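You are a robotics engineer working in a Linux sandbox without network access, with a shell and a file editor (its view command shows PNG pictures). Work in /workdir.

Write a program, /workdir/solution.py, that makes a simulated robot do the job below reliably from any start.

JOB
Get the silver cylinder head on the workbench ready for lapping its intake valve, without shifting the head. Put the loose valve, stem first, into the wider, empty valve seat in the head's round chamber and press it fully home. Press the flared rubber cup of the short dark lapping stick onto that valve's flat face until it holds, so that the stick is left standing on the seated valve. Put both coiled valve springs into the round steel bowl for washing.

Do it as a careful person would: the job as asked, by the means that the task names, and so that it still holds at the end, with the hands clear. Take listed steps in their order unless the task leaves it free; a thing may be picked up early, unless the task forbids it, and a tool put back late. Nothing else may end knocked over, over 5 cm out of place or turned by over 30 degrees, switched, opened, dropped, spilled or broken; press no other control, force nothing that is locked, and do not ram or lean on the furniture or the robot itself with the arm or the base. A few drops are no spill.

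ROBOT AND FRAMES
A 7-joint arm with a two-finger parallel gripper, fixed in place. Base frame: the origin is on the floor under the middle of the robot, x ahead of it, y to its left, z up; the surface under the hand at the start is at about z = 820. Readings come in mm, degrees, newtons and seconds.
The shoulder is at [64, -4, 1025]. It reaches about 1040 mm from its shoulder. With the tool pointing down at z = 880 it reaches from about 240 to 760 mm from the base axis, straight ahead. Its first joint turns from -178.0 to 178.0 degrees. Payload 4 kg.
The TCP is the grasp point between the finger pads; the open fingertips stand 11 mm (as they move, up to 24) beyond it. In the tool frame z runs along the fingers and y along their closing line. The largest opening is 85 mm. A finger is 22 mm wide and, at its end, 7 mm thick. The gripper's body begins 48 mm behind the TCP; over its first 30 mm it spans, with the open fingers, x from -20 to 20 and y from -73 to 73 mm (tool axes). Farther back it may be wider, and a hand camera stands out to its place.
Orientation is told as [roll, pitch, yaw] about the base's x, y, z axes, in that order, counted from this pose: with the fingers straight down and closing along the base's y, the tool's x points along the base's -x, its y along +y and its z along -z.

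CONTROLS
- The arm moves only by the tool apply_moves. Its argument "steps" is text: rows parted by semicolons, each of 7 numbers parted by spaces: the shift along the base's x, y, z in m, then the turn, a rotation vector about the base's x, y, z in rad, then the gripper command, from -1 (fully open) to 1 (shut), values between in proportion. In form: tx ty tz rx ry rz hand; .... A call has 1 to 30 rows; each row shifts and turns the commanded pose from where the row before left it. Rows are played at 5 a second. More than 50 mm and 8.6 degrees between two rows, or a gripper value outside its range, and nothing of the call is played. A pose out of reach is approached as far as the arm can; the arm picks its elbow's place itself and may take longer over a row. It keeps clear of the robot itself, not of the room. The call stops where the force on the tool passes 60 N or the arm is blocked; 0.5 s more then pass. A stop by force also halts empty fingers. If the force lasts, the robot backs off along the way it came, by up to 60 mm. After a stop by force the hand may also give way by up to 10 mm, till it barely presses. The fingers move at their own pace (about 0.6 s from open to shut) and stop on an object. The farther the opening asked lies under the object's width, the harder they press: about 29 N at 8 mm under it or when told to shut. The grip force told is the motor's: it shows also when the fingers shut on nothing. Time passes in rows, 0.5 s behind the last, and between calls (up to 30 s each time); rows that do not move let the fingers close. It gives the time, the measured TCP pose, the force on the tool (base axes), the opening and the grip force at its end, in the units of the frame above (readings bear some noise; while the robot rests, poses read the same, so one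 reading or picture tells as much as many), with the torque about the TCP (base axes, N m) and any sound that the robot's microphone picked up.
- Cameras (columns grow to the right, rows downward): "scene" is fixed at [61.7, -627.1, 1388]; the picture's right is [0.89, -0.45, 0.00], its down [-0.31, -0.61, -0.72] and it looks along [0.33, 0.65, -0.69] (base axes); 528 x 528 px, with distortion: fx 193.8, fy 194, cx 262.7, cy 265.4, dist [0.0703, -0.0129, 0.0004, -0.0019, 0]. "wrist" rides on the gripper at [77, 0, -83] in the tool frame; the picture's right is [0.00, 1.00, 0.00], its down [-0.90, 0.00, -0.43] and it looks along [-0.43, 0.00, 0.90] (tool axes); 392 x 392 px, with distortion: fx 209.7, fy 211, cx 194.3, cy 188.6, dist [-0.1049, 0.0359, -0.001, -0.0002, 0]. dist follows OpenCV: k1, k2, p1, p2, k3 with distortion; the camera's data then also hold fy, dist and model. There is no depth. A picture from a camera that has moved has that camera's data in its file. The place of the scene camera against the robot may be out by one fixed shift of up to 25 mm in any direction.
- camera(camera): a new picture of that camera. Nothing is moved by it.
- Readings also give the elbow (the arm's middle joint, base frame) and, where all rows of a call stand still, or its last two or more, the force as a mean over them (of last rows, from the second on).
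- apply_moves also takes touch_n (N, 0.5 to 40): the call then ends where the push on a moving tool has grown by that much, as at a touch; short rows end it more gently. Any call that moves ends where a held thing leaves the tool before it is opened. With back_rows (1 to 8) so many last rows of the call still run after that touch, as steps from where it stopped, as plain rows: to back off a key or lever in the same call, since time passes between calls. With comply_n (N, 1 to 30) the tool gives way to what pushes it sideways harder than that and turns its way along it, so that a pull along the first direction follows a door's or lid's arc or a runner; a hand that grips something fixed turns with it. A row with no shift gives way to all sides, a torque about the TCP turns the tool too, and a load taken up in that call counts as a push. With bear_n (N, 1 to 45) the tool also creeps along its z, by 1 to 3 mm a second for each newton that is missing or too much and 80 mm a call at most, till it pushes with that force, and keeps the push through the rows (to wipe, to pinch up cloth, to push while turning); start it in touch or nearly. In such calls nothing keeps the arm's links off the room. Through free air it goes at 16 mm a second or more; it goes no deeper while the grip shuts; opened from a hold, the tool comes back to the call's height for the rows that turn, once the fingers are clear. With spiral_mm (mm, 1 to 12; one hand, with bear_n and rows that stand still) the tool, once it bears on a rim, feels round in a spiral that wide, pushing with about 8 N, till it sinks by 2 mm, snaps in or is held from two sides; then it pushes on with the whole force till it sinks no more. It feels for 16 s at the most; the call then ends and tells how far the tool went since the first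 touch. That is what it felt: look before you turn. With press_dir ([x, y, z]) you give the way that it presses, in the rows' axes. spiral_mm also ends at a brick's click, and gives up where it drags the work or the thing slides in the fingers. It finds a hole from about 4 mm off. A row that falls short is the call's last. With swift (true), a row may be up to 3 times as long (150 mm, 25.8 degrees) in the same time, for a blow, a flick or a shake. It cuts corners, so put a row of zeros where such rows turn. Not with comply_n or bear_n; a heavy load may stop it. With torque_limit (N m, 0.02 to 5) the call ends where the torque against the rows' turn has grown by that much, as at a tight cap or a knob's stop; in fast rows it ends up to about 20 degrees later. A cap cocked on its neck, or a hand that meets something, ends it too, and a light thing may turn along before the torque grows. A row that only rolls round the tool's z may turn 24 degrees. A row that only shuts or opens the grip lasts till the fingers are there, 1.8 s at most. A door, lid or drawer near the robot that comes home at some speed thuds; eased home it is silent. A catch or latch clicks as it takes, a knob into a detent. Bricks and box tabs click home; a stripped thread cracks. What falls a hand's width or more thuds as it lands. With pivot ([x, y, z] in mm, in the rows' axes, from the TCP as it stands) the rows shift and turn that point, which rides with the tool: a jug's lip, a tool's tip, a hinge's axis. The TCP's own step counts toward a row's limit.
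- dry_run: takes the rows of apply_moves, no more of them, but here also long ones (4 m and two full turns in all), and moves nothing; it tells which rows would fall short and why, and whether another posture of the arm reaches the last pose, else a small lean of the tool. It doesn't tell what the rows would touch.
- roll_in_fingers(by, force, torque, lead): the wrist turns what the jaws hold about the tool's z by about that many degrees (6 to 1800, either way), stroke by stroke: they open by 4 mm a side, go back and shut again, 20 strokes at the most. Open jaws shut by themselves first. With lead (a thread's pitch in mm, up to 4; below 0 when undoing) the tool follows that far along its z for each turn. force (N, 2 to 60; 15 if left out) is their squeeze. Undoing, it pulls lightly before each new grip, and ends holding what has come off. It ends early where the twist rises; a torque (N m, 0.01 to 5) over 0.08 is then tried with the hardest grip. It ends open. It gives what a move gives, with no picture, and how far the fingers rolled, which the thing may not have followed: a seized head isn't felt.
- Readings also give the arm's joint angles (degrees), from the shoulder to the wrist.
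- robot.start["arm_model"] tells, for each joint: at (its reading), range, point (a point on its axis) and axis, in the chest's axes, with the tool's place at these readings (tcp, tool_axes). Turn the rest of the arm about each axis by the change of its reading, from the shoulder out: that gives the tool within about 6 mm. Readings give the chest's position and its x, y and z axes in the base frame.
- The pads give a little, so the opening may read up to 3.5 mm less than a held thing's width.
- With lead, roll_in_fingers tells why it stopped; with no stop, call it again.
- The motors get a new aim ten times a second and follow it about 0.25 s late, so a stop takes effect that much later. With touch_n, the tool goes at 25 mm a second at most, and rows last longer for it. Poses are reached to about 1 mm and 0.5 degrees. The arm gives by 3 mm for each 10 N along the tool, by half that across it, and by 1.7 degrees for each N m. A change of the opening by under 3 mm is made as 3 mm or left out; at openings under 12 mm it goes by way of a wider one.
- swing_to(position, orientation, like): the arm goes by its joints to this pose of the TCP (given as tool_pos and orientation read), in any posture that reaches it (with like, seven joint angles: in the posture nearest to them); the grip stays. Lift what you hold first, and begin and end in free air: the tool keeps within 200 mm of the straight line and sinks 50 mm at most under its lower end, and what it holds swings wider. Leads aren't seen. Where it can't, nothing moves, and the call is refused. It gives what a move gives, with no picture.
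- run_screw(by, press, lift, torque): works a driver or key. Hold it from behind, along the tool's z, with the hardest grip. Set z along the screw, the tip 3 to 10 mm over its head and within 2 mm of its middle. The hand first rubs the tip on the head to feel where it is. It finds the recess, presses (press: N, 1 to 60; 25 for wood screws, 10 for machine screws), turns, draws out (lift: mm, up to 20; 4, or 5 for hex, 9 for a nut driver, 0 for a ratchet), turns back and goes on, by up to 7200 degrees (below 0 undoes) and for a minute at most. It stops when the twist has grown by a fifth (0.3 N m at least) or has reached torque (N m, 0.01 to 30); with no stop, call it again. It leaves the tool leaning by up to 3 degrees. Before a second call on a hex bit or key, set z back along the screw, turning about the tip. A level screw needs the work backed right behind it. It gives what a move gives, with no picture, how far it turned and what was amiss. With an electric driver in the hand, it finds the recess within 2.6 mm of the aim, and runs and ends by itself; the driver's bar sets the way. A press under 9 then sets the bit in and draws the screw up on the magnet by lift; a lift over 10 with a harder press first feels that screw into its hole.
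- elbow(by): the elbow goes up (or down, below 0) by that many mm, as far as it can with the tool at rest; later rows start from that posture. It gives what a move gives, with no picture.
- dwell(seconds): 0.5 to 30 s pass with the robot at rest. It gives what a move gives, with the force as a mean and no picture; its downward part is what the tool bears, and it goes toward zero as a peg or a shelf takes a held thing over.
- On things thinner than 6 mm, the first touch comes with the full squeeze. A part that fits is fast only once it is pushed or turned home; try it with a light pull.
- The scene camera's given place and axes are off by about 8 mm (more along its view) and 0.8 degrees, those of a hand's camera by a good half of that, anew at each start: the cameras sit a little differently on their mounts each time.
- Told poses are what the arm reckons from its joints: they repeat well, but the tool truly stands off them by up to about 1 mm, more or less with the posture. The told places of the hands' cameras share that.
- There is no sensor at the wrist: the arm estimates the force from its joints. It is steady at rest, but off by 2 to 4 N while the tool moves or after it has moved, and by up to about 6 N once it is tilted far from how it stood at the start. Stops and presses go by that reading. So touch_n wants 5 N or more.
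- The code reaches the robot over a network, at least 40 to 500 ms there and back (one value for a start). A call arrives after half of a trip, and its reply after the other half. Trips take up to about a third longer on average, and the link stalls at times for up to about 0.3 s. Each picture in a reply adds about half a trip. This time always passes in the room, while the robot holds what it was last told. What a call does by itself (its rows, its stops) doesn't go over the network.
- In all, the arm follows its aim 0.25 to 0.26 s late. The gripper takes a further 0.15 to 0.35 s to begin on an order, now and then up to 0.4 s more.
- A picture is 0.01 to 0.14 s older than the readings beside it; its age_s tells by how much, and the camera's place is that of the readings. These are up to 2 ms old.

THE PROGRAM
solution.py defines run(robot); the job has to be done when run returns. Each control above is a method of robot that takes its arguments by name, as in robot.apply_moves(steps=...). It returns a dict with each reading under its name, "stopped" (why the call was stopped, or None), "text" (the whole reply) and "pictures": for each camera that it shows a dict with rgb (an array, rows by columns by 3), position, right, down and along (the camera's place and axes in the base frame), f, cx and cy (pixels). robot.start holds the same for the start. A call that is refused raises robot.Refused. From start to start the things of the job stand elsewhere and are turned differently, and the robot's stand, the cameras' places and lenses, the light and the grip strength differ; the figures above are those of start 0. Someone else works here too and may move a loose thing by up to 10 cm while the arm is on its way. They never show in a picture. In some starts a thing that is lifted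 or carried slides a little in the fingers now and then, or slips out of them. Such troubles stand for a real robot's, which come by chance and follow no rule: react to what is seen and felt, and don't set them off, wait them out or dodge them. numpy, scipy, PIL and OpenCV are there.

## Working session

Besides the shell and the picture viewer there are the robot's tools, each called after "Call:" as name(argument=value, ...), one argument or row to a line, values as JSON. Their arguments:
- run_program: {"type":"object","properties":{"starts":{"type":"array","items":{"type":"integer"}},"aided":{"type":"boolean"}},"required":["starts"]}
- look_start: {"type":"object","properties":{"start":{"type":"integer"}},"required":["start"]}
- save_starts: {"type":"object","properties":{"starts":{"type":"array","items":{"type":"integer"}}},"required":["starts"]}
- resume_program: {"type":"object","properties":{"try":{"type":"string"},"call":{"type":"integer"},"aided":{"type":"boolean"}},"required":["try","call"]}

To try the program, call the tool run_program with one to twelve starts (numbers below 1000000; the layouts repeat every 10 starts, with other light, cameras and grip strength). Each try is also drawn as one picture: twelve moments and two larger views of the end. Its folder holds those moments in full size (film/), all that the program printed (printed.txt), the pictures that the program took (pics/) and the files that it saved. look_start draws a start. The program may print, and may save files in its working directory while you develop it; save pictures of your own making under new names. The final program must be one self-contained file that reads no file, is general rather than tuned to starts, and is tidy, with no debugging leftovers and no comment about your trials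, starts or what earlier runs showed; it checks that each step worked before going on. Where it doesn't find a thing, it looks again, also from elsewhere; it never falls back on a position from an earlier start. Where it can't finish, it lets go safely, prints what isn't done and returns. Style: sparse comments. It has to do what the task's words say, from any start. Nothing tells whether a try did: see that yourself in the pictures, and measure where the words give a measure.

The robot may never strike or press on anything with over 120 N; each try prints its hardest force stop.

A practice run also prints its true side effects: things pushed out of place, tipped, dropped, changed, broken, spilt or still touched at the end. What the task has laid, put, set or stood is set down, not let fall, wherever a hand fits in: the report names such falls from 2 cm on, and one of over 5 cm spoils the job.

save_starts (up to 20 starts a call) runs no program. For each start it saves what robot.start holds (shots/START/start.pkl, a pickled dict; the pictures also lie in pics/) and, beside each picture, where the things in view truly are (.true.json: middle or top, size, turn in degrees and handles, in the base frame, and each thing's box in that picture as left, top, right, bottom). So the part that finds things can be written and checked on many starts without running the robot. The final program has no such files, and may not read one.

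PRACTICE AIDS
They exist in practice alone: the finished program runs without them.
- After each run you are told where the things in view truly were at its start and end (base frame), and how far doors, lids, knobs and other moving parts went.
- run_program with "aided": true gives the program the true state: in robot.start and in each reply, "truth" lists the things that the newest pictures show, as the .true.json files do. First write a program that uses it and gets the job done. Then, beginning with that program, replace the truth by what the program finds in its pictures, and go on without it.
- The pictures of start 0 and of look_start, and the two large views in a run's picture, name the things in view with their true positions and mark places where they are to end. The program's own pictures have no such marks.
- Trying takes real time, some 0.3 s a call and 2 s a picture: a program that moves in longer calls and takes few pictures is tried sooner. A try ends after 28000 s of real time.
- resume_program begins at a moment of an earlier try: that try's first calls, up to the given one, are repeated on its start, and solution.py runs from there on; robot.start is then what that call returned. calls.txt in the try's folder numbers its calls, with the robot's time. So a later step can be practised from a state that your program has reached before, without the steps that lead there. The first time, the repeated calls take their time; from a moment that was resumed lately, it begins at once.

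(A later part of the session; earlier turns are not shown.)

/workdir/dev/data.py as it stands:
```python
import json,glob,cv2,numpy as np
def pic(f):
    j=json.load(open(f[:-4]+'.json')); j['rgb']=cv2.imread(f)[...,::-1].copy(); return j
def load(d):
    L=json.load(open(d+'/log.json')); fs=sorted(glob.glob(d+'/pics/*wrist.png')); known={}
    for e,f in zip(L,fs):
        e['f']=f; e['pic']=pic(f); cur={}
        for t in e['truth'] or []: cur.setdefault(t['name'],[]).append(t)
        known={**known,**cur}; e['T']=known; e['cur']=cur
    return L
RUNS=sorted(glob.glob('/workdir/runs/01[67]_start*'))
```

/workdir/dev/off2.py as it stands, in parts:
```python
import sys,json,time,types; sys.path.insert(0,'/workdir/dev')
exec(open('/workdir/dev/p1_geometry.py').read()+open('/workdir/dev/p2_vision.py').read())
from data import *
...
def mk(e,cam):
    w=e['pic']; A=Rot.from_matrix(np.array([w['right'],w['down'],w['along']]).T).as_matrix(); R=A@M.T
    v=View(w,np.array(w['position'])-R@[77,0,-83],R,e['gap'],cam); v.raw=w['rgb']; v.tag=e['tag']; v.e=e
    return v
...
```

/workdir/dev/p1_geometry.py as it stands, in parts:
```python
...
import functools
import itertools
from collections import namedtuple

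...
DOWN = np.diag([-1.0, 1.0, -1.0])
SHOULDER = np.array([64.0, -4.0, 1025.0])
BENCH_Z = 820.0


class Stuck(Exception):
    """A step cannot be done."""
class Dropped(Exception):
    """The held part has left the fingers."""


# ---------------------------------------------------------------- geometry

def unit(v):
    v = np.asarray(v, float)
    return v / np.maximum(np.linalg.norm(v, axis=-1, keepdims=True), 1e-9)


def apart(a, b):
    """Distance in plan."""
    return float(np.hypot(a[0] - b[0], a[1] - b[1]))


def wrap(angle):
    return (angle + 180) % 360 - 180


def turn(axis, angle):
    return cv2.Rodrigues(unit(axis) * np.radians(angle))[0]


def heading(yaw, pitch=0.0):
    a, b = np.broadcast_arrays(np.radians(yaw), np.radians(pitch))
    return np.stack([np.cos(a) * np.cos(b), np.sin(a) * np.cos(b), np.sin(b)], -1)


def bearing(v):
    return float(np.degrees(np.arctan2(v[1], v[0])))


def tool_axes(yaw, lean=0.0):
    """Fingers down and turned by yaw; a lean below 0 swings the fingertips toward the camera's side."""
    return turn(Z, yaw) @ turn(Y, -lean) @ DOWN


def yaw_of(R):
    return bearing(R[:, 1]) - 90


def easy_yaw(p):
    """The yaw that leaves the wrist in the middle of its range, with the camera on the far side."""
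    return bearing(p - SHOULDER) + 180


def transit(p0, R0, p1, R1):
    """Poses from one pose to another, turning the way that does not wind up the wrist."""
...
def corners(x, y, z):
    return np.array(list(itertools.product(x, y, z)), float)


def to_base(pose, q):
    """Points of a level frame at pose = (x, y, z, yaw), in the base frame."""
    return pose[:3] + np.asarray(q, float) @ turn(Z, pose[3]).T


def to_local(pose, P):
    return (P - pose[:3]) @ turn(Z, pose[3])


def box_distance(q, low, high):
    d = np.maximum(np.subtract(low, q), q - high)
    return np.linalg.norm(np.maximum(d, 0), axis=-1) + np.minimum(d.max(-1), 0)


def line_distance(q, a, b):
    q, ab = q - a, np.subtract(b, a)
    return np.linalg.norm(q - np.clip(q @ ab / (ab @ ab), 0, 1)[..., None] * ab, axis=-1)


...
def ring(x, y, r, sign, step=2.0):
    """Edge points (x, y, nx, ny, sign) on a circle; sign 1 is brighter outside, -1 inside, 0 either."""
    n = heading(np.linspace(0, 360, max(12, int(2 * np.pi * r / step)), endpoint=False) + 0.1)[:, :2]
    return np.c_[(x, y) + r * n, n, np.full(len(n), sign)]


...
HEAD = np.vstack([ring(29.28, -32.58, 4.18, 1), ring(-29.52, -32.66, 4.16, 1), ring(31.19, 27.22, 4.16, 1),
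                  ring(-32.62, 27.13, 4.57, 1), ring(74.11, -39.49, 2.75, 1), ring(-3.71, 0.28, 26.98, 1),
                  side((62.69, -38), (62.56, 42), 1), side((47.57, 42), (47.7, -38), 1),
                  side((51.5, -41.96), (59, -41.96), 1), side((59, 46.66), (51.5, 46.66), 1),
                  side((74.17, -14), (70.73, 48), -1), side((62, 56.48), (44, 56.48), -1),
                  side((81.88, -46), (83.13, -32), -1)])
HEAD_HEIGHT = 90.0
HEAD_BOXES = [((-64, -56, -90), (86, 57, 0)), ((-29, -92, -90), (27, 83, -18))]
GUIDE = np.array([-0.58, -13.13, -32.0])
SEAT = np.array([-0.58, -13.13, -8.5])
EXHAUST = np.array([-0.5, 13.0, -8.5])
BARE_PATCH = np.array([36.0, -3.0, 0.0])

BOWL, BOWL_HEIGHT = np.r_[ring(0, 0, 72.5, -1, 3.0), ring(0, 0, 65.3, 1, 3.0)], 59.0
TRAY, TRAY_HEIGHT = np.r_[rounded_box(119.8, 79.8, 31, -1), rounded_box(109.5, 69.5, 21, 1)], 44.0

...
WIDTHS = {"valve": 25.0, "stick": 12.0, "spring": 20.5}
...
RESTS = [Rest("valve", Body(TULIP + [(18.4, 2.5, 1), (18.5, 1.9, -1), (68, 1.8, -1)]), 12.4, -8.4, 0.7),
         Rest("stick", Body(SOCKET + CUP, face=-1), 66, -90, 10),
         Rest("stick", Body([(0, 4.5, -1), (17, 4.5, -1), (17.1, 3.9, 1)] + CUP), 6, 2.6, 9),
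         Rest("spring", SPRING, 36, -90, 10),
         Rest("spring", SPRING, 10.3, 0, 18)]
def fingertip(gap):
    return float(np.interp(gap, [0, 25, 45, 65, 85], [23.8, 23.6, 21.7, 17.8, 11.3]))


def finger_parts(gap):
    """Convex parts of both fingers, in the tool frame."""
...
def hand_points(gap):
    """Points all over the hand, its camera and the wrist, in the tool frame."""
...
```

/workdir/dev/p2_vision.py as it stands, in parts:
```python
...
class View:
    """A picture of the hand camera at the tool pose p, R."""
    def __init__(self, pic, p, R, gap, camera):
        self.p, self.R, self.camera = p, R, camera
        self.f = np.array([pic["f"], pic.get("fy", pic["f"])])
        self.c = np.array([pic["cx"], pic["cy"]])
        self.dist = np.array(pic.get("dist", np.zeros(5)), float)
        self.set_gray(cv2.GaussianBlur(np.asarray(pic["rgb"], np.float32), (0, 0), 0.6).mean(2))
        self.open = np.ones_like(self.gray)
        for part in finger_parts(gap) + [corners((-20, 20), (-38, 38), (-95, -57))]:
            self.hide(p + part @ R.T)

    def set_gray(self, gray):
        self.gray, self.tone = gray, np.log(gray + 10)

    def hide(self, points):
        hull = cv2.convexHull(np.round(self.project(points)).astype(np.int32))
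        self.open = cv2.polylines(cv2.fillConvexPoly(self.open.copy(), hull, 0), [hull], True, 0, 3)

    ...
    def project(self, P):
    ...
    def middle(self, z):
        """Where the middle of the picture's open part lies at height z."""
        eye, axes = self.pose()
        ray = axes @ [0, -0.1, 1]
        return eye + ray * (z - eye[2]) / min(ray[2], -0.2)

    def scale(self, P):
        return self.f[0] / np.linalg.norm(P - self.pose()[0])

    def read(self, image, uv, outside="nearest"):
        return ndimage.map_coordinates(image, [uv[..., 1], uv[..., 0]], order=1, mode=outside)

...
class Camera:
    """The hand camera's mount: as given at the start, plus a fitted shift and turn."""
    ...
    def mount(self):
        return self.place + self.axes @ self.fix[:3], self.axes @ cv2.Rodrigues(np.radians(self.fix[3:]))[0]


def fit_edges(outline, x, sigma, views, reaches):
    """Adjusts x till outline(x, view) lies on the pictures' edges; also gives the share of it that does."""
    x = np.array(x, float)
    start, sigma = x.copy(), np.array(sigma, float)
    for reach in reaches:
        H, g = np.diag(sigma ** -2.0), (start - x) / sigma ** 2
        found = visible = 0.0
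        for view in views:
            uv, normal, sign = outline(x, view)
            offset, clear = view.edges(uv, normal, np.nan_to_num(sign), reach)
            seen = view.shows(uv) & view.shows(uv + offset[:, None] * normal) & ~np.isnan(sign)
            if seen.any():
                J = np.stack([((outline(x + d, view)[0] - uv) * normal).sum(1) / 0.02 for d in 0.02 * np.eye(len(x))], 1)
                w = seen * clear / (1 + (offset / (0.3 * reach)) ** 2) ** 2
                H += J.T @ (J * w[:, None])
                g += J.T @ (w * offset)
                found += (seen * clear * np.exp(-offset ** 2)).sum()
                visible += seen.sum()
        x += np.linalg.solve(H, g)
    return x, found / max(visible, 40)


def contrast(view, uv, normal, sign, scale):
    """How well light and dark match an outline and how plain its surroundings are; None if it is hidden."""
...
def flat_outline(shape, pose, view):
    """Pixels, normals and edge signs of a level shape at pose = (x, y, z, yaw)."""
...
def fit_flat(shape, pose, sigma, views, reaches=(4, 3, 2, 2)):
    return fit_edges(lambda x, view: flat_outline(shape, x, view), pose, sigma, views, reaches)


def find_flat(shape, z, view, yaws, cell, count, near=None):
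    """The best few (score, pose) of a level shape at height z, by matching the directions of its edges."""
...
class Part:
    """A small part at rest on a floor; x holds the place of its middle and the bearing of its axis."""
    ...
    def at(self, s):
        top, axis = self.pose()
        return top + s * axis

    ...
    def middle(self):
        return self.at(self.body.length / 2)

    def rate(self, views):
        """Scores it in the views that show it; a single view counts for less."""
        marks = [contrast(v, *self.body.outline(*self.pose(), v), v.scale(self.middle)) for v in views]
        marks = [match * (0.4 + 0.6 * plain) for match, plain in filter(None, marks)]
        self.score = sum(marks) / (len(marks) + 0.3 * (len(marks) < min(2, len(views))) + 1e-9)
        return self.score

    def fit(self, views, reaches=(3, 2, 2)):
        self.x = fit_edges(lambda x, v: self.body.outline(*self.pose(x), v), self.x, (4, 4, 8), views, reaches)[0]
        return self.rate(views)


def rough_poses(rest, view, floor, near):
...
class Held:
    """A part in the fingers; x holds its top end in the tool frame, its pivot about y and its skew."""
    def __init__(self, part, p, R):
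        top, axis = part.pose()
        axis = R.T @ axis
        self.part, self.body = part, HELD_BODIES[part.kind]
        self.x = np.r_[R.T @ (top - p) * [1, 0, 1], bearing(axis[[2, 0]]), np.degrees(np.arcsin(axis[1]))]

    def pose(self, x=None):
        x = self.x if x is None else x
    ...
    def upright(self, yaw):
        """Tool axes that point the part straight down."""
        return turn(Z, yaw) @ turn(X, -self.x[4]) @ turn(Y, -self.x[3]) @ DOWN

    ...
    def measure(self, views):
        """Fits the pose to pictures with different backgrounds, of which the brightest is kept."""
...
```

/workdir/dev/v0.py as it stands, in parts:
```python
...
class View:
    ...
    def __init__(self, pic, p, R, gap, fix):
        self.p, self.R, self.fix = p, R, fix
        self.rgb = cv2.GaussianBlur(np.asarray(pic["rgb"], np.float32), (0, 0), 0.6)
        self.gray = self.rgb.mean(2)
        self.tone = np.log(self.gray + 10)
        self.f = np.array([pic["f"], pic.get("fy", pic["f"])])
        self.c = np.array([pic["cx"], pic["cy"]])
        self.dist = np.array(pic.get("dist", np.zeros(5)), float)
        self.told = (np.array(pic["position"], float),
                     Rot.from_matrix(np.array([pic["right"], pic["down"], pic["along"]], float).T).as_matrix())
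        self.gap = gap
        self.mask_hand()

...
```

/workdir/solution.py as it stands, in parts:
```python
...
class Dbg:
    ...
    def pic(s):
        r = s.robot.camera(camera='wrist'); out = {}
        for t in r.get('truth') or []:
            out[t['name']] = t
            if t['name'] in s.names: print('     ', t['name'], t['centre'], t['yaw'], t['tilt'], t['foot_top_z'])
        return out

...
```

View /workdir/tmp/a.png

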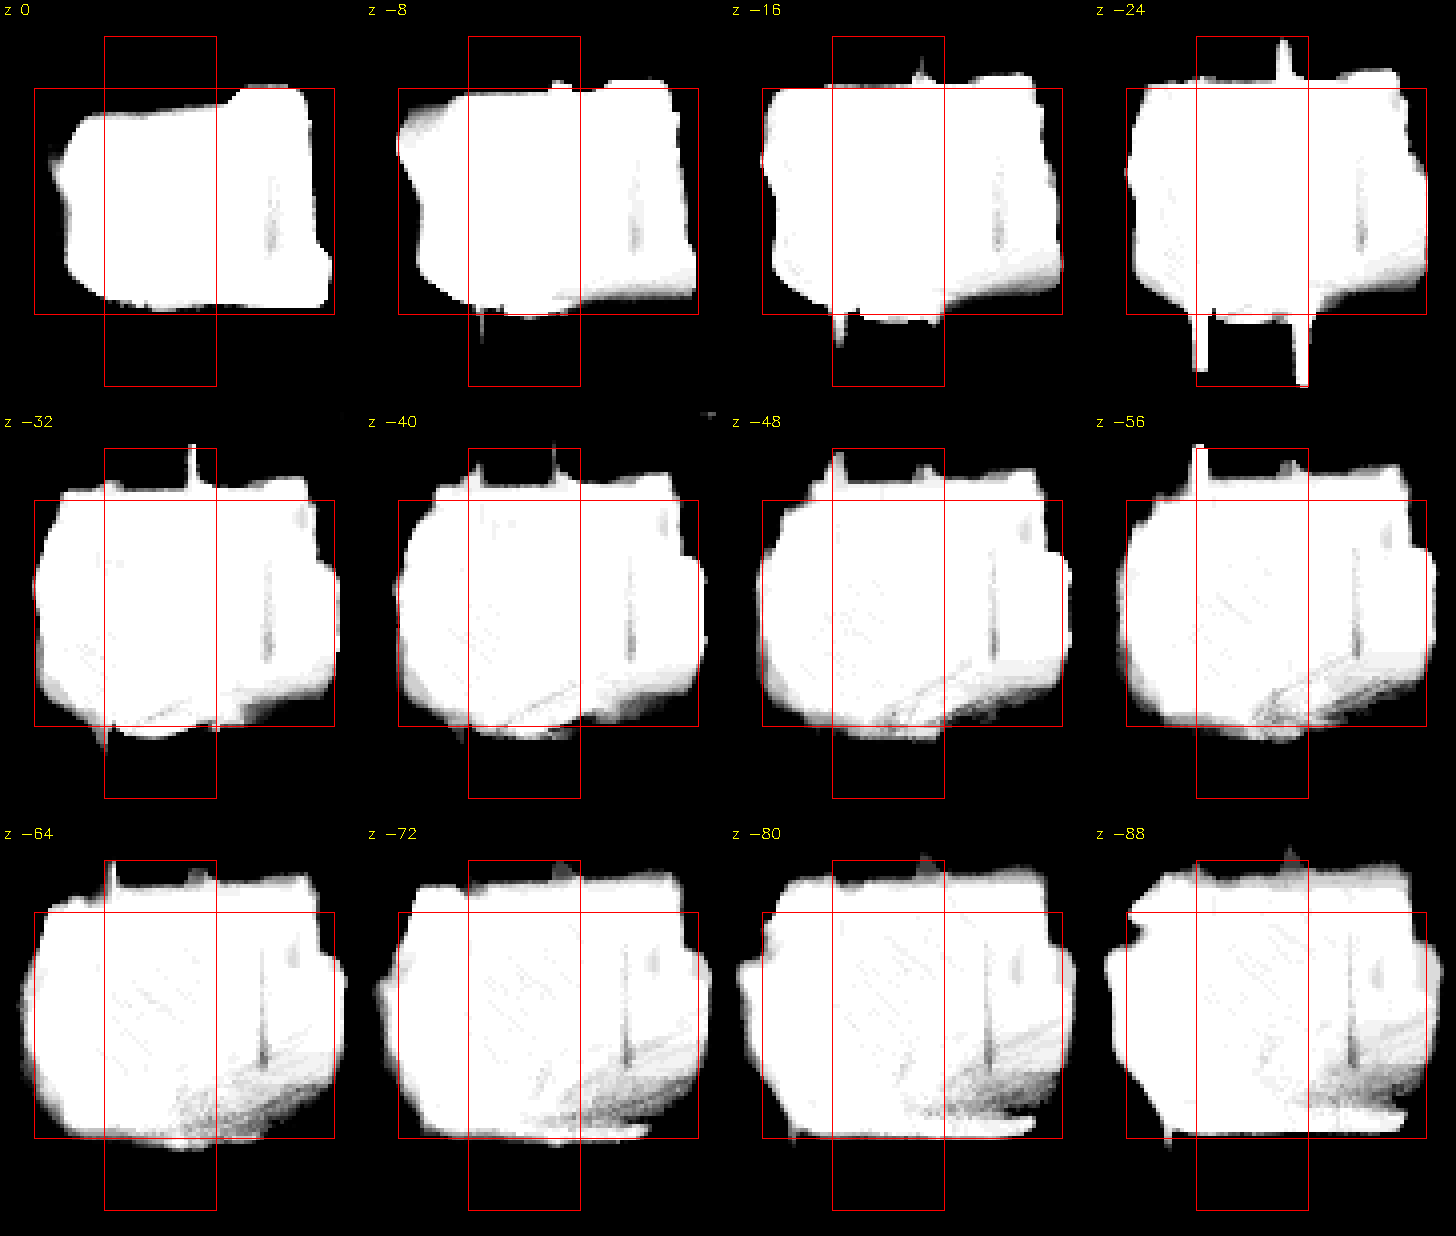

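```bash
cd /workdir && python3 - <<'EOF'
s=open('dev/p1_geometry.py').read()
s=s.replace("HEAD_BOXES = [((-64, -56, -90), (86, 57, 0)), ((-29, -92, -90), (27, 83, -18))]","HEAD_BOXES = [((-64, -57, -90), (86, 60, 0)), ((-31, -93, -62), (29, 85, -19))]")
s=s.replace("""BOWL, BOWL_HEIGHT = np.r_[ring(0, 0, 72.5, -1, 3.0), ring(0, 0, 65.3, 1, 3.0)], 59.0
""","""BOWL_RIM, BOWL_FLOOR, BOWL_HEIGHT = ring(0, 0, 72.5, -1, 3.0), ring(0, 0, 55.5, -1, 3.0), 59.0
""")
s=s.replace("6, 2.6, 9),","6, 2.6, 13),")
s=s.replace("""import itertools
""","""import itertools
""")
open('dev/p1_geometry.py','w').write(s)
s=open('dev/p2_vision.py').read()
s=s.replace("""        self.set_gray(cv2.GaussianBlur(np.asarray(pic["rgb"], np.float32), (0, 0), 0.6).mean(2))
""","""        self.rgb = cv2.GaussianBlur(np.asarray(pic["rgb"], np.float32), (0, 0), 0.6)
        self.set_gray(self.rgb.mean(2))
""")
s=s.replace("""    def hide(self, points):""","""    def steel(self):
        \"\"\"A copy in which bare steel is light and wood is dark.\"\"\"
        view, rgb = copy.copy(self), cv2.GaussianBlur(self.rgb, (0, 0), 0.7) + 10
        view.set_gray(100 * (rgb[..., 2] / rgb[..., 0]) ** 2 * (rgb.mean(2) / 100) ** 0.3)
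        return view

    def hide(self, points):""")
open('dev/p2_vision.py','w').write(s)
EOF
cat > dev/p3_motion.py <<'EOF'


# ---------------------------------------------------------------- motion

class Bench:
    """What is known of the things that the hand has to keep clear of."""

    def __init__(self, scene_camera):
        self.z, self.scene_camera = BENCH_Z, np.array(scene_camera, float)
        self.head = self.bowl = self.tray = None
        self.parts = []

    def note(self, kind, parts, around, radius):
        """Replaces what was known of such parts around a place."""
        self.parts = [p for p in self.parts if p.kind != kind or apart(p.middle, around) > radius] + parts

    def in_bowl(self, place):
        return self.bowl is not None and apart(place, self.bowl) < 62

    def outside_tray(self, P):
        return box_distance(to_local(self.tray, P)[..., :2], (-89, -49), (89, 49)) - 31

    def floor_at(self, place):
        in_tray = self.tray is not None and self.outside_tray(np.r_[place[:2], self.z]) < -10
        return self.z + (4 if self.in_bowl(place) else 2 if in_tray else 0)

    def clearance(self, P, but=None):
        """The least distance of the points from all that stands on the bench."""
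        gaps = [np.linalg.norm(P - self.scene_camera, axis=1) - 120]
        if self.head is not None:
            gaps += [box_distance(to_local(self.head, P), *box) for box in HEAD_BOXES]
        if self.bowl is not None:
            out = np.linalg.norm(P[:, :2] - self.bowl[:2], axis=1)
            gaps.append(line_distance(np.c_[out, P[:, 2] - self.z], (59, 4), (69, BOWL_HEIGHT - 3)) - 4)
        if self.tray is not None:
            gaps.append(line_distance(np.c_[self.outside_tray(P), P[:, 2] - self.z], (-17, 2), (-5, TRAY_HEIGHT - 3)) - 4)
        gaps += [line_distance(P, p.at(0), p.at(p.body.length)) - p.body.r.max() for p in self.parts if p is not but]
        return float(min(gap.min() for gap in gaps))


class Arm:
    """Moves the hand, keeps its readings and notices when a held part is lost."""

    def __init__(self, robot, bench):
        self.robot, self.bench, self.held, self.opening = robot, bench, None, 85.0
        self.take(robot.start)
        self.camera = Camera(robot.start["pictures"]["wrist"], self.p, self.R)

    def take(self, reply):
        self.p = np.array(reply["tool_pos"], float)
        self.R = Rot.from_euler("xyz", reply["orientation"], degrees=True).as_matrix() @ DOWN
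        self.gap, self.stopped, self.text = reply["finger_gap"], reply["stopped"], reply["text"]
        if self.held and (self.gap < 2.5 or "left the tool" in self.text):
            kind, self.held = self.held.part.kind, None
            raise Dropped(f"the {kind} slipped out of the fingers")

    def rows(self, path, step, angle=8.0):
        rows, p0, R0 = [], self.p, self.R
        for p, R in path:
            w = Rot.from_matrix(R @ R0.T).as_rotvec()
            n = int(max(np.linalg.norm(p - p0) / step, np.degrees(np.linalg.norm(w)) / angle)) + 1
            rows += [np.r_[(p - p0) / 1000, w] / n] * n
            p0, R0 = p, R
        return rows

    def steps(self, rows):
        return ";".join(" ".join(f"{v:.6f}" for v in (*row, 1 - self.opening / 42.5)) for row in rows)

    def play(self, rows, **options):
        for i in range(0, len(rows), 30):
            self.take(self.robot.apply_moves(steps=self.steps(rows[i:i + 30]), **options))
            if self.stopped:
                break

    def follow(self, path, step=45.0):
        self.play(self.rows(path, min(step, 30) if self.held else step) + [STILL] * 2)
        if self.stopped or np.linalg.norm(self.p - path[-1][0]) > 15:
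            raise Stuck("the arm did not get where it was sent")

    def shift(self, by, step=20.0):
        self.follow([(self.p + by, self.R)], step)

    def settle(self, p, R, tolerance=0.4):
        for _ in range(3):
            self.follow([(p, R)], 15)
            if np.linalg.norm(self.p - p) < tolerance:
                break

    def feel(self, p, R, force, step):
        """Moves toward p till the hand touches something; tells whether it did."""
        self.play(self.rows([(p, R)], step), touch_n=force)
        return bool(self.stopped)

    def sink(self, depth):
        """Goes down in short steps, gentler than a stop by force; tells whether it got all the way."""
        aim, count = self.p[2], int(np.ceil(depth / 2.1))
        for _ in range(count):
            aim -= depth / count
            self.play([STILL - np.r_[Z, 0, 0, 0] * depth / count / 1000, STILL])
            if self.stopped or self.p[2] > aim + 1.1:
                return False
        return True

    def press(self, force):
        self.play([STILL] * 6, bear_n=force, press_dir=[0, 0, -1])

    def grip(self, opening):
        self.held, self.opening = None, opening
        self.play([STILL] * 4)

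    def swing(self, p, R):
        """Goes to a pose high over the bench, with the elbow up and the wrist unwound."""
        angles = Rot.from_matrix(R @ DOWN.T).as_euler("xyz", degrees=True)
        like = [bearing(p - SHOULDER), 30, 0, 80, 0, 70, 0]
        self.take(self.robot.swing_to(position=p.tolist(), orientation=angles.tolist(), like=like))

    def points(self, p, R, opening=None):
        """Points of the hand and of what it holds, at a pose."""
        if opening is None and self.held:
            return p + np.r_[hand_points(round(self.gap)), self.held.points()] @ R.T
        return p + hand_points(round(self.opening if opening is None else opening)) @ R.T

    def route(self, p, R):
        """The lowest way to a pose that stays well over everything."""
        for height in self.bench.z + np.arange(60, 420, 20):
            path = transit(np.r_[self.p[:2], max(self.p[2], height)], self.R, np.r_[p[:2], max(p[2], height)], R)
            swept = (self.points(*pose) for pose in path)
            if all(P[:, 2].min() > self.bench.z + CLUTTER and self.bench.clearance(P) > 16 for P in swept):
                return path + [(p, R)]
        return None

    def plan(self, options):
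        """The route to the first option that the arm can follow, and that option: a list of poses."""
        near = (o for o in options if all(np.linalg.norm(p - 305 * R[:, 2] - SHOULDER) < 728 for p, R in o))
        for poses in itertools.islice(near, 20):
            path = self.route(*poses[0])
            if path:
                reply = self.robot.dry_run(steps=self.steps(self.rows(path + poses[1:], 1000, 180)))
                if "would fall short" not in reply["text"]:
                    return path, poses
        return None, None

    def travel(self, options):
        """Goes to the first pose of the first possible option and returns that option."""
        path, poses = self.plan(options)
        if path is None:
            raise Stuck("no clear way there")
        self.follow(path)
        return poses

    def view(self):
        view = View(self.robot.camera(camera="wrist")["pictures"]["wrist"], self.p, self.R, self.gap, self.camera)
        return view

    def aim(self, target, distance, spin, lean):
        """The pose from which the camera sees the target, above the fingers in its picture."""
        R, (place, axes) = tool_axes(easy_yaw(target) + spin, lean), self.camera.mount()
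        return target - R @ (place + distance * axes @ unit([0, -0.35 if self.held else -0.1, 1])), R

    def look(self, target, stands, count):
        """Pictures of a place from the first few possible stands: (distance, spin, lean)."""
        views = []
        if not self.held:
            self.opening = 85.0
        for stand in stands:
            pose = self.aim(target, *stand)
            path = self.bench.clearance(self.points(*pose)) > 16 and self.plan([[pose]])[0]
            if path:
                self.follow(path)
                views.append(self.view())
                if len(views) == count:
                    break
        return views
EOF
cat > dev/p4_job.py <<'EOF'


# ---------------------------------------------------------------- the job

SWEEPS = [(460, -18, (40, 13, -14, -41)), (560, -42, (-45, -20, 5, 30, 55)), (380, -12, (75, 45, 15, -15, -45, -70))]
HEAD_STANDS = [(230, 0, -25), (175, 0, -40), (175, -80, -20), (175, 80, -20), (175, 0, 0), (200, 40, -45), (200, -40, -45)]
PART_STANDS = [(235, 35, -48), (235, -50, -8), (235, -35, -48), (235, 50, -8), (235, 0, -25), (260, 0, -55),
               (300, 20, -65), (300, -20, -65), (300, 90, -10), (300, -90, -10), (340, 0, -25)]
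TOP_STANDS = [(260, 0, -18), (260, 40, -25), (260, -40, -25), (300, 90, -18), (300, -90, -18), (300, 0, -5)]
FOUND = 0.4


class Job:
    def __init__(self, robot):
        self.robot = robot
        self.bench = Bench(robot.start["pictures"]["scene"]["position"])
        self.arm = Arm(robot, self.bench)
        self.overview, self.last_seen, self.spare_place = [], {}, None

    # finding things

    def sweep(self, radius, lean, bearings):
        """Pictures from an arc high over the bench."""
        arm, views = self.arm, []
        for angle in bearings:
            p, R = SHOULDER + radius * heading(angle) + (self.bench.z + 290 - SHOULDER[2]) * Z, tool_axes(angle + 180, lean)
            path = self.bench.clearance(arm.points(p, R)) > 60 and arm.plan([[(p, R)]])[0]
            if path:
                arm.follow(path)
                views.append(arm.view())
        return views

    def unwind(self):
        """Rises and takes up the posture that leaves every joint room."""
        arm, top = self.arm, self.bench.z + 290
        for _ in range(8):
            if arm.p[2] < top - 20:
                inward = unit((SHOULDER - arm.p) * [1, 1, 0]) * (apart(arm.p, SHOULDER) > 600 and arm.p[2] > top - 140)
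                arm.play(arm.rows([(arm.p + 45 * Z + 45 * inward, arm.R)], 25))
        p = SHOULDER + 460 * heading(np.clip(bearing(arm.p - SHOULDER), -40, 40)) + (top - SHOULDER[2]) * Z
        arm.swing(p, tool_axes(easy_yaw(p), -18))

    def find_head(self):
        bench = self.bench
        self.unwind()
        for sweep, rise in itertools.product(SWEEPS, (0, 35, -35)):
            if rise == 0:
                views = self.sweep(*sweep)
                self.overview += views
            z = BENCH_Z + HEAD_HEIGHT + rise
            fits = [fit_flat(HEAD, pose, (10, 10, 15, 5), [view]) for view in views
                    for _, pose in find_flat(HEAD, z, view, range(0, 360, 4), 2.0, 2)]
            pose, share = max(fits, key=lambda fit: fit[1], default=(None, 0))
            if share > 0.45:
                bench.head = pose
                close = self.arm.look(pose[:3], HEAD_STANDS, 5)
                if len(close) >= 3 and self.calibrate(close):
                    self.overview += close[:2]
                    self.find_tray(self.overview)
                    bench.bowl = next(iter(self.rough_bowls(self.overview)), None)
                    return True
                bench.head = None
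        return False

    def calibrate(self, views):
        """Fits the head's pose and the camera's mount together."""
        bench, camera = self.bench, self.arm.camera

        def outline(x, view):
            camera.fix = x[4:10]
            uv, normal, sign = flat_outline(HEAD, x[:4], view)
            return uv + normal * (sign * x[10])[:, None], normal, sign

        x, sigma = np.r_[bench.head, np.zeros(7)], (20, 20, 15, 10, 5, 5, 10, 0.6, 0.6, 0.6, 1)
        x, share = fit_edges(outline, x, sigma, views, (10, 8, 6, 4, 3, 2))
        x, _ = fit_edges(outline, x, sigma, views + self.overview, (3, 2, 2, 2))
        camera.fix = x[4:10] * (share > 0.5)
        if share > 0.5:
            bench.head, bench.z = x[:4], x[2] - HEAD_HEIGHT
        return share > 0.5

    def refit_head(self, views):
        """The head's pose as it appears from where the hand now is."""
        pose, share = fit_flat(HEAD, self.bench.head, (2, 2, 0.5, 0.5), views)
        return pose if share > 0.4 else self.bench.head

    def find_tray(self, views, near=None):
        found = [(score, view, pose) for view in views
                 for score, pose in find_flat(TRAY, self.bench.z + TRAY_HEIGHT, view, range(0, 180, 4), 2.0, 1, near)]
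        score, view, pose = max(found, key=lambda f: f[0], default=(0, None, None))
        if score > 0.52:
            self.bench.tray = fit_flat(TRAY, pose, (10, 10, 0.01, 5), [view])[0]

    def rough_bowls(self, views):
        found = [f for view in views for f in find_flat(BOWL_RIM, self.bench.z + BOWL_HEIGHT, view.steel(), [0], 2.0, 2)]
        poses = []
        for score, pose in sorted(found, key=lambda f: -f[0]):
            if score > 0.42 and all(apart(pose, other) > 60 for other in poses):
                poses.append(pose)
        return poses

    def bowl_in(self, view, near):
        """The bowl's pose from a picture that looks into it, or None."""
        bench = self.bench
        for _, pose in find_flat(BOWL_FLOOR, bench.z + 4, view, [0], 2.0, 2, near):
            pose, share = fit_flat(BOWL_FLOOR, pose, (5, 5, 0.01, 0.01), [view])
            pose[2] = bench.z + BOWL_HEIGHT
            rim = contrast(view.steel(), *flat_outline(BOWL_RIM, pose, view), 3 * view.scale(pose[:3]))
            if share > 0.4 and (rim is None or rim[0] > 0.15):
                return pose
        return None

    def look_into_bowl(self):
        """Finds the bowl anew and returns the springs in it."""
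        bench = self.bench
        searches = itertools.chain([[bench.bowl] * (bench.bowl is not None)], [self.rough_bowls(self.overview)[:2]],
                                   (self.rough_bowls(self.sweep(*sweep))[:3] for sweep in SWEEPS))
        for guess in itertools.chain.from_iterable(searches):
            for _ in range(2):
                views = self.clear_views(self.arm.look(np.r_[guess[:2], bench.z + 30], TOP_STANDS, 2))
                pose = next((p for p in (self.bowl_in(v, guess) for v in views[::-1]) if p is not None), None)
                if pose is not None and apart(pose, guess) < 30:
                    springs = [p for p in self.candidates("spring", views, pose) if p.score > FOUND and apart(p.middle, pose) < 62]
                    bench.bowl = pose
                    bench.note("spring", springs, pose, 160)
                    return springs
                guess = next(iter(self.rough_bowls(views)), None) if pose is None else pose
                if guess is None:
                    break
                bench.bowl = guess
        raise Stuck("the bowl is not to be found")

    def clear_views(self, views):
        """Copies of the views with the head and the held part left out."""
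        views = [copy.copy(view) for view in views]
        for view in views:
            for low, high in HEAD_BOXES:
                view.hide(to_base(self.bench.head, corners(*zip(low, high))))
            if self.arm.held:
                view.hide(view.p + self.arm.held.points() @ view.R.T)
        return views

    def candidates(self, kind, views, near=None):
        """Possible parts of a kind in the views, the likeliest first."""
        bench, rough = self.bench, []
        for rest, view in itertools.product((r for r in RESTS if r.kind == kind), views):
            for pose in rough_poses(rest, view, bench.z + 1, near):
                part = Part(rest, pose[[0, 1, 3]], bench.floor_at(pose))
                if 200 < apart(pose, SHOULDER) < 950 and part.rate([view]) > 0.12 and part.fit([view]) > 0.25:
                    part.score += part.rate(views)
                    rough.append(part)
        parts = distinct(rough, lambda a, b: a.rest is b.rest and apart(a.at(0), b.at(0)) < 6)[:10]
        for part in parts:
            part.fit(views)
        return distinct(parts, lambda a, b: line_distance(a.middle, b.at(0), b.at(b.body.length)) < 16)

    def inspect(self, kind, place):
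        """Looks closely at a place; returns the parts of a kind there that are still to be fetched."""
        bench, place = self.bench, np.r_[place[:2], self.bench.z + 20]
        views = self.clear_views(self.arm.look(place, PART_STANDS, 2))
        if bench.tray is None or apart(place, bench.tray) < 200:
            self.find_tray(views, place)
        parts = [part for part in self.candidates(kind, views, place) if part.score > FOUND]
        parts = parts[:2 if kind == "spring" else 1]
        bench.note(kind, parts, place, 120 if kind == "spring" else np.inf)
        return [part for part in parts if self.wanted(part)]

    def wanted(self, part):
        return part.kind != "spring" or not self.bench.in_bowl(part.middle)

    def places(self, kind):
        """Places worth a close look: where it last was, then what ever wider searches turn up."""
        if kind in self.last_seen:
            yield self.last_seen.pop(kind)
        for views in itertools.chain([self.overview], (self.sweep(*sweep) for sweep in SWEEPS)):
            parts = [p for p in self.candidates(kind, self.clear_views(views)) if p.score > 0.25 and self.wanted(p)]
            yield from (part.middle for part in parts[:2])

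    def find(self, kind):
        for place in self.places(kind):
            parts = self.inspect(kind, place)
            if parts and apart(parts[0].middle, place) > 70:
                parts = self.inspect(kind, parts[0].middle)
            if parts:
                return parts
        raise Stuck(f"the {kind} is not to be found")

    # taking and leaving things

    def grasps(self, part, anyhow):
        """Hover and grip poses with room for the hand, the best first."""
        bench, point, width = self.bench, part.at(part.rest.grip), WIDTHS[part.kind]
        if part.standing:
            turns = [(easy_yaw(point) + spin, lean, abs(lean + 12) / 5)
                     for spin in range(-150, 151, 15) for lean in (0, -12, -20, -27, -35)]
        elif anyhow or part.kind == "spring":
            turns = [(part.x[2] + flip, lean, abs(lean) / 5) for flip in (0, 180) for lean in (0, -12, 12, -25, 25)]
        else:
            turns = [(part.x[2] + 180, lean, abs(lean + 27) / 2) for lean in (-17, -22, -27, -33, -40)]
        rated = []
        for (yaw, lean, cost), slack in itertools.product(turns, (20, 13, 8)):
            R, tilt = tool_axes(yaw, lean), np.radians(abs(lean))
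            spare = min(2.5, 0.2 * (point[2] - part.floor))
            cover = min(11.7, (point[2] - part.floor - spare - 11 * np.sin(tilt)) / np.cos(tilt))
            p = point - (fingertip(width) - cover) * R[:, 2]
            hand = self.arm.points(p, R, width + slack)
            room = min(bench.clearance(hand + rise * Z, part) for rise in (0, 15, 35))
            if room > 1.5 and cover > -1.5:
                cost += abs(wrap(yaw - easy_yaw(point))) / 40 - min(room, 12) - slack / 3
                rated.append((cost, [(p + 50 * Z, R), (p, R)], width + slack))
        return [option[1:] for option in sorted(rated, key=lambda option: option[0])]

    def grasp(self, part, anyhow=False):
        """Takes a part up; None if there is no way to grip it, False if it was not where it had been seen."""
        arm = self.arm
        options = self.grasps(part, anyhow)
        arm.opening = WIDTHS[part.kind] + 20
        path, poses = arm.plan(poses for poses, _ in options)
        if path is None:
            return None
        arm.follow(path)
        self.last_seen[part.kind] = part.middle
        before, view = copy.copy(part), arm.view()
        if part.fit([view], (5, 3, 2, 2)) < 0.25 or apart(part.middle, before.middle) > 6:
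            return False
        spin = turn(Z, 0 if part.standing else part.x[2] - before.x[2])
        p = part.at(part.rest.grip) + spin @ (poses[1][0] - before.at(part.rest.grip))
        R = spin @ poses[1][1]
        arm.grip(next(opening for option, opening in options if option is poses))
        arm.settle(p + 45 * Z, R, 0.8)
        if not arm.feel(p + 3 * Z, R, 8, 5):
            arm.settle(p, R, 0.6)
        if arm.p[2] < p[2] + 3:
            opening = arm.opening
            arm.grip(0)
            if abs(arm.gap - WIDTHS[part.kind]) < 3:
                self.bench.parts.remove(part)
                arm.held = Held(part, arm.p, arm.R)
                arm.shift(45 * Z, 10)
                return True
            arm.grip(opening)
        arm.shift(50 * Z)
        return False

    def fetch(self, kind):
        """Finds a part and takes it up; one that lies awkwardly is first laid down better."""
        for _ in range(6):
            parts = self.find(kind)
            if self.spare_place is None and parts[0].floor == self.bench.z:
                self.spare_place = parts[0].middle
            results = (self.grasp(part) for part in parts)
            taken = next((result for result in results if result is not None), None)
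            if taken:
                return
            if taken is None:
                self.unwind()
                self.last_seen[kind] = parts[0].middle
                if self.grasp(parts[0], anyhow=True):
                    self.put_aside()
        raise Stuck(f"the {kind} could not be gripped")

    def resting(self, yaw, middle, floor):
        """The pose in which the held part rests on a floor as it did before."""
        held = self.arm.held
        R = turn(Z, yaw) @ turn(Y, held.grip_pivot - held.x[3]) @ held.grip_tilt
        top, axis = held.pose()
        p = np.r_[middle[:2], 0] - R @ (top + axis * held.body.length / 2)
        p[2] = floor + held.part.rest.rise - (R @ top)[2]
        return p, R

    def set_down(self, p, R, opening):
        """Lowers the held part till it touches, lets go and rises."""
        arm = self.arm
        if not arm.feel(p + 8 * Z, R, 7, 5):
            arm.feel(p - 3 * Z, R, 5, 1.2)
        arm.grip(opening)
        arm.shift(70 * Z)

    def put_aside(self):
        """Sets the held part down on free bench, pointing away from the robot where it can."""
        arm, held = self.arm, self.arm.held
        centre = held.part.middle if self.spare_place is None else self.spare_place
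        rated = []
        for offset, spin in itertools.product(np.r_[[0 * X], 50 * heading(np.arange(0, 360, 60))], range(-150, 151, 30)):
            place = centre + offset
            p, R = self.resting(easy_yaw(place) + spin, place, self.bench.floor_at(place))
            askew = 0 if held.part.standing else wrap(bearing(R @ held.pose()[1]) - bearing(place - SHOULDER))
            room = min(self.bench.clearance(arm.points(p, R)), 50)
            if room > 5:
                cost = (abs(askew) + 0.5 * abs(spin)) / 4 + np.linalg.norm(offset) / 5 - room
                rated.append((cost, [(p + 40 * Z, R), (p, R)]))
        pose = arm.travel(poses for _, poses in sorted(rated, key=lambda option: option[0]))[1]
        self.last_seen[held.part.kind] = pose[0]
        self.set_down(*pose, WIDTHS[held.part.kind] + 15)

    def line_up(self, spot):
        """Turns the held part upright and measures it against the head's bare top.

        Returns the tool pose that puts its lower end on a spot of the head.
        """
        arm, held, head = self.arm, self.arm.held, self.bench.head
        for _ in range(3):
            steep = held.x[3] > 20
            spins = (-120, 120, -150, 150, -170, 170, -100, 100) if steep else (wrap(yaw_of(arm.R) - easy_yaw(arm.p)), 0, 40, -40)
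            options = []
            for spin in spins:
                R = held.upright(easy_yaw(head[:3]) + spin)
                ray = R @ (held.end - arm.camera.mount()[0])
                ahead = unit(ray * [1, 1, 0])
                start = to_base(head, BARE_PATCH) + ray * 25 / min(ray[2], -40) - R @ held.end
                end = to_base(head, spot) - R @ held.end - (22 if held.part.kind == "valve" else 0) * Z
                body = hand_points(round(arm.gap))
                if self.bench.clearance(end + body[body[:, 2] < -30] @ R.T) > 6:
                    options.append([(start - 14 * ahead, R), (start, R), (start + 14 * ahead, R), (end, R)][:4])
            poses, views = arm.travel(options), []
            for pose in poses[:3]:
                arm.follow([pose])
                views.append(arm.view())
            before = held.x.copy()
            if not held.measure(views):
                raise Stuck(f"the {held.part.kind} does not sit in the fingers as it should")
            if np.abs(held.x - before)[3:].max() < 4:
                break
        R = held.upright(yaw_of(arm.R))
        return to_base(self.refit_head(views), spot) - R @ held.end, R

    # the valve

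    def seat_is_filled(self):
        """Compares the intake seat with the face of the exhaust valve beside it."""
        bench = self.bench
        views = self.arm.look(bench.head[:3], [(190, 0, -22), (190, 40, -25), (190, -40, -25), (230, 0, -35)], 1)
        if not views:
            raise Stuck("the head cannot be looked at")
        bench.head = self.refit_head(views)
        disc = np.vstack([r * heading(np.arange(0, 360, 20)) for r in (2, 4, 6, 8)])
        intake, exhaust = (views[0].read(views[0].gray, views[0].project(to_base(bench.head, c + disc))) for c in (SEAT, EXHAUST))
        return np.percentile(intake, 25) > 0.7 * np.median(exhaust)

    def find_guide(self, p, R):
        """Pecks at the likeliest spots around p till the stem goes into the valve guide."""
        arm = self.arm
        spots = np.array(list(itertools.product(np.arange(-3, 3.1, 0.2), repeat=2))) @ [X, Y]
        spread = (spots @ R[:, 1] / 0.6) ** 2 + (spots @ np.cross(R[:, 1], Z) / 1.0) ** 2
        belief = (1 + spread / 4) ** -3
        catches = np.linalg.norm(spots[:, None] - spots, axis=2) < 0.7
        arm.settle(np.r_[p[:2], arm.p[2]], R, 1.0)
        arm.settle(p + 36 * Z, R)
        if not arm.sink(32):
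            return False
        for _ in range(9):
            arm.settle(p + spots[np.argmax(catches @ belief)] + 3.5 * Z, R, 0.3)
            tried = (arm.p - p) * [1, 1, 0]
            if arm.sink(10):
                return True
            belief *= 1 - 0.85 * (np.linalg.norm(spots - tried, axis=1) < 0.7)
            arm.shift(2 * Z)
        return False

    def insert_valve(self):
        arm = self.arm
        for _ in range(4):
            p, R = self.line_up(GUIDE)
            if self.find_guide(p, R):
                room = arm.points(arm.p, arm.R, arm.gap)
                arm.sink(room[room[:, 2] < arm.p[2] + 5][hand_near := slice(None), 2].min() * 0 + self.room_below() - 1.5)
                arm.grip(34)
                arm.shift(-40 * arm.R[:, 2])
                return
            arm.follow([(np.r_[arm.p[:2], p[2] + 55], arm.R)], 10)
        raise Stuck("the stem does not find the valve guide")

    def room_below(self):
        arm = self.arm
        fingers = arm.p + finger_parts(arm.gap)[0] @ arm.R.T
        return fingers[:, 2].min() - self.bench.head[2]

    def press_valve(self):
        """Presses on the valve's face with the shut fingers; tells whether it lies at the seat's height."""
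        arm, head = self.arm, self.bench.head
        p = to_base(head, SEAT + 2 * Y) + fingertip(0) * Z
        yaws = sorted((head[3], head[3] + 180), key=lambda yaw: abs(wrap(yaw - easy_yaw(p))))
        arm.opening = 0.0
        R = arm.travel([(p + 50 * Z, tool_axes(yaw)), (p, tool_axes(yaw))] for yaw in yaws)[0][1]
        arm.settle(p + 40 * Z, R)
        if not arm.feel(p + 6 * Z, R, 7, 4):
            arm.feel(p - 4 * Z, R, 7, 1.2)
        arm.press(22)
        height = arm.p[2] - p[2]
        arm.shift(60 * Z)
        return abs(height) < 2.5

    def seat_valve(self):
        if not self.seat_is_filled():
            self.fetch("valve")
            self.insert_valve()
        return self.seat_is_filled() and self.press_valve()

    # the stick

    def stick_stands(self):
        seat = to_base(self.bench.head, SEAT)
        stick = Part(next(r for r in RESTS if r.kind == "stick" and r.pitch == -90), [*seat[:2], 0], seat[2])
        self.bench.note("stick", [stick], seat, 30)
        views = self.arm.look(stick.middle, PART_STANDS, 2)
        if stick.fit(views) > 0.3 and apart(stick.middle, seat) < 5:
            return True
        self.bench.parts.remove(stick)
        return False

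    def stand_stick(self):
        arm = self.arm
        self.fetch("stick")
        p, R = self.line_up(SEAT)
        arm.settle(np.r_[p[:2], arm.p[2]], R, 1.0)
        for force in (12, 18, 25):
            arm.settle(p + 14 * Z, R)
            arm.feel(p - 6 * Z, R, 8, 2)
            sounds = arm.text
            arm.press(force)
            if "snap" in sounds + arm.text:
                break
        else:
            raise Stuck("the cup does not take hold")
        arm.grip(40)
        arm.shift(60 * Z)
        self.last_seen["stick"] = p
        return self.stick_stands()

    # the springs

    def lower_into_bowl(self):
        arm, bench = self.arm, self.bench
        for _ in range(4):
            self.look_into_bowl()
            rated = []
            for angle, spin in itertools.product(range(0, 360, 30), range(-90, 91, 30)):
                place = bench.bowl[:3] + 21 * heading(angle)
                p, R = self.resting(easy_yaw(place) + spin, place, bench.z + 4)
                room = min(bench.clearance(arm.points(p, R, 32)), bench.clearance(arm.points(p, R)))
                rated.append((abs(spin) / 30 - min(room, 16), [(p + 78 * Z, R), (p, R)]))
            p, R = arm.travel(poses for _, poses in sorted(rated, key=lambda option: option[0]))[1]
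            bowl = self.bowl_in(self.clear_views([arm.view()])[0], bench.bowl)
            if bowl is not None and apart(bowl, bench.bowl) < 6:
                self.set_down(p, R, 32)
                return
        raise Stuck("the bowl is not where it was seen")

    def wash_springs(self):
        for _ in range(4):
            if len(self.look_into_bowl()) >= 2:
                return True
            self.fetch("spring")
            self.lower_into_bowl()
        return False

    # the whole

    def attempt(self, step, tries):
        """Repeats a step till it has worked, with empty fingers after each try."""
        for _ in range(tries):
            for action in (step, self.recover):
                kind = self.arm.held.part.kind if self.arm.held else None
                try:
                    if action():
                        return True
                except (Stuck, Dropped, self.robot.Refused) as trouble:
                    print(f"{action.__name__}: {trouble}")
                    if isinstance(trouble, Dropped):
                        self.last_seen[trouble.kind] = self.arm.p
        return False

    def recover(self):
        if self.arm.held:
            self.put_aside()


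def distinct(parts, same):
    """The parts by falling score, without those that repeat a better one."""
    kept = []
    for part in sorted(parts, key=lambda p: -p.score):
        if not any(same(part, other) for other in kept):
            kept.append(part)
    return kept


def run(robot):
    job = Job(robot)
    head = job.attempt(job.find_head, 2)
    valve = head and job.attempt(job.seat_valve, 4)
    stick = valve and job.attempt(job.stand_stick, 4)
    springs = head and job.attempt(job.wash_springs, 4)
    undone = [what for what, done in (("seating the valve", valve), ("standing the stick on the valve", stick),
                                      ("putting both springs into the bowl", springs)) if not done]
    print("Not done: " + ", ".join(undone) if undone else "All done.")
EOF
python3 - <<'EOF'
s=open('/workdir/dev/p4_job.py').read()
s=s.replace("""                room = arm.points(arm.p, arm.R, arm.gap)
                arm.sink(room[room[:, 2] < arm.p[2] + 5][hand_near := slice(None), 2].min() * 0 + self.room_below() - 1.5)
""","""                fingers = arm.p + finger_parts(arm.gap)[0] @ arm.R.T
                arm.sink(fingers[:, 2].min() - self.bench.head[2] - 1.5)
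""")
s=s.replace("""    def room_below(self):
        arm = self.arm
        fingers = arm.p + finger_parts(arm.gap)[0] @ arm.R.T
        return fingers[:, 2].min() - self.bench.head[2]

""","")
s=s.replace("(end, R)][:4])","(end, R)])")
s=s.replace("""                kind = self.arm.held.part.kind if self.arm.held else None
""","")
open('/workdir/dev/p4_job.py','w').write(s)
s=open('/workdir/dev/p1_geometry.py').read()
s=s.replace('''    """The held part has left the fingers."""
''','''    """The held part has left the fingers."""

    def __init__(self, kind):
        super().__init__(f"the {kind} slipped out of the fingers")
        self.kind = kind
''')
s=s.replace("BENCH_Z = 820.0\n","BENCH_Z = 820.0\nCLUTTER = 60.0  # the hand travels at least this high over the bench\nSTILL = np.zeros(6)\n")
open('/workdir/dev/p1_geometry.py','w').write(s)
s=open('/workdir/dev/p3_motion.py').read()
s=s.replace('''raise Dropped(f"the {kind} slipped out of the fingers")''','raise Dropped(kind)')
s=s.replace('''        view = View(self.robot.camera(camera="wrist")["pictures"]["wrist"], self.p, self.R, self.gap, self.camera)
        return view
''','''        return View(self.robot.camera(camera="wrist")["pictures"]["wrist"], self.p, self.R, self.gap, self.camera)
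''')
s=s.replace("self.play([STILL - np.r_[Z, 0, 0, 0] * depth / count / 1000, STILL])","self.play([np.r_[0, 0, -depth / count / 1000, 0, 0, 0], STILL])")
open('/workdir/dev/p3_motion.py','w').write(s)
s=open('/workdir/dev/p2_vision.py').read()
s=s.replace("""np.degrees(np.arcsin(axis[1]))]
""","""np.degrees(np.arcsin(axis[1]))]
        self.grip_pivot, self.grip_tilt = self.x[3], turn(Z, -yaw_of(R)) @ R
""")
open('/workdir/dev/p2_vision.py','w').write(s)
EOF
cat > dev/trace.py <<'EOF'


# ======== development trace (not part of the final program)
import json as _json, time as _time, pickle as _pickle
np.set_printoptions(precision=2, suppress=True, linewidth=220)
_S = dict(depth=0, truth={}, pics=[], t=0, stack=[], job=None, cpu=_time.process_time())
_NAMES = {'valve': 'intake valve', 'stick': 'lapping stick', 'spring': 'valve spring'}
def _f(v):
    if isinstance(v, Part):
        s = '%s/%s %s %.2f' % (v.kind, 'S' if v.standing else 'L%d' % v.rest.pitch, np.r_[v.middle, wrap(v.x[2])].round(1), v.score)
        ts = _S['truth'].get(_NAMES[v.kind])
        if ts: s += ' err%s' % min((v.middle - t['centre'] for t in ts), key=np.linalg.norm).round(1)
        return '<' + s + '>'
    if isinstance(v, View): return 'V%d' % getattr(v, 'n', -1)
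    if isinstance(v, np.ndarray) and v.shape == (3, 3):
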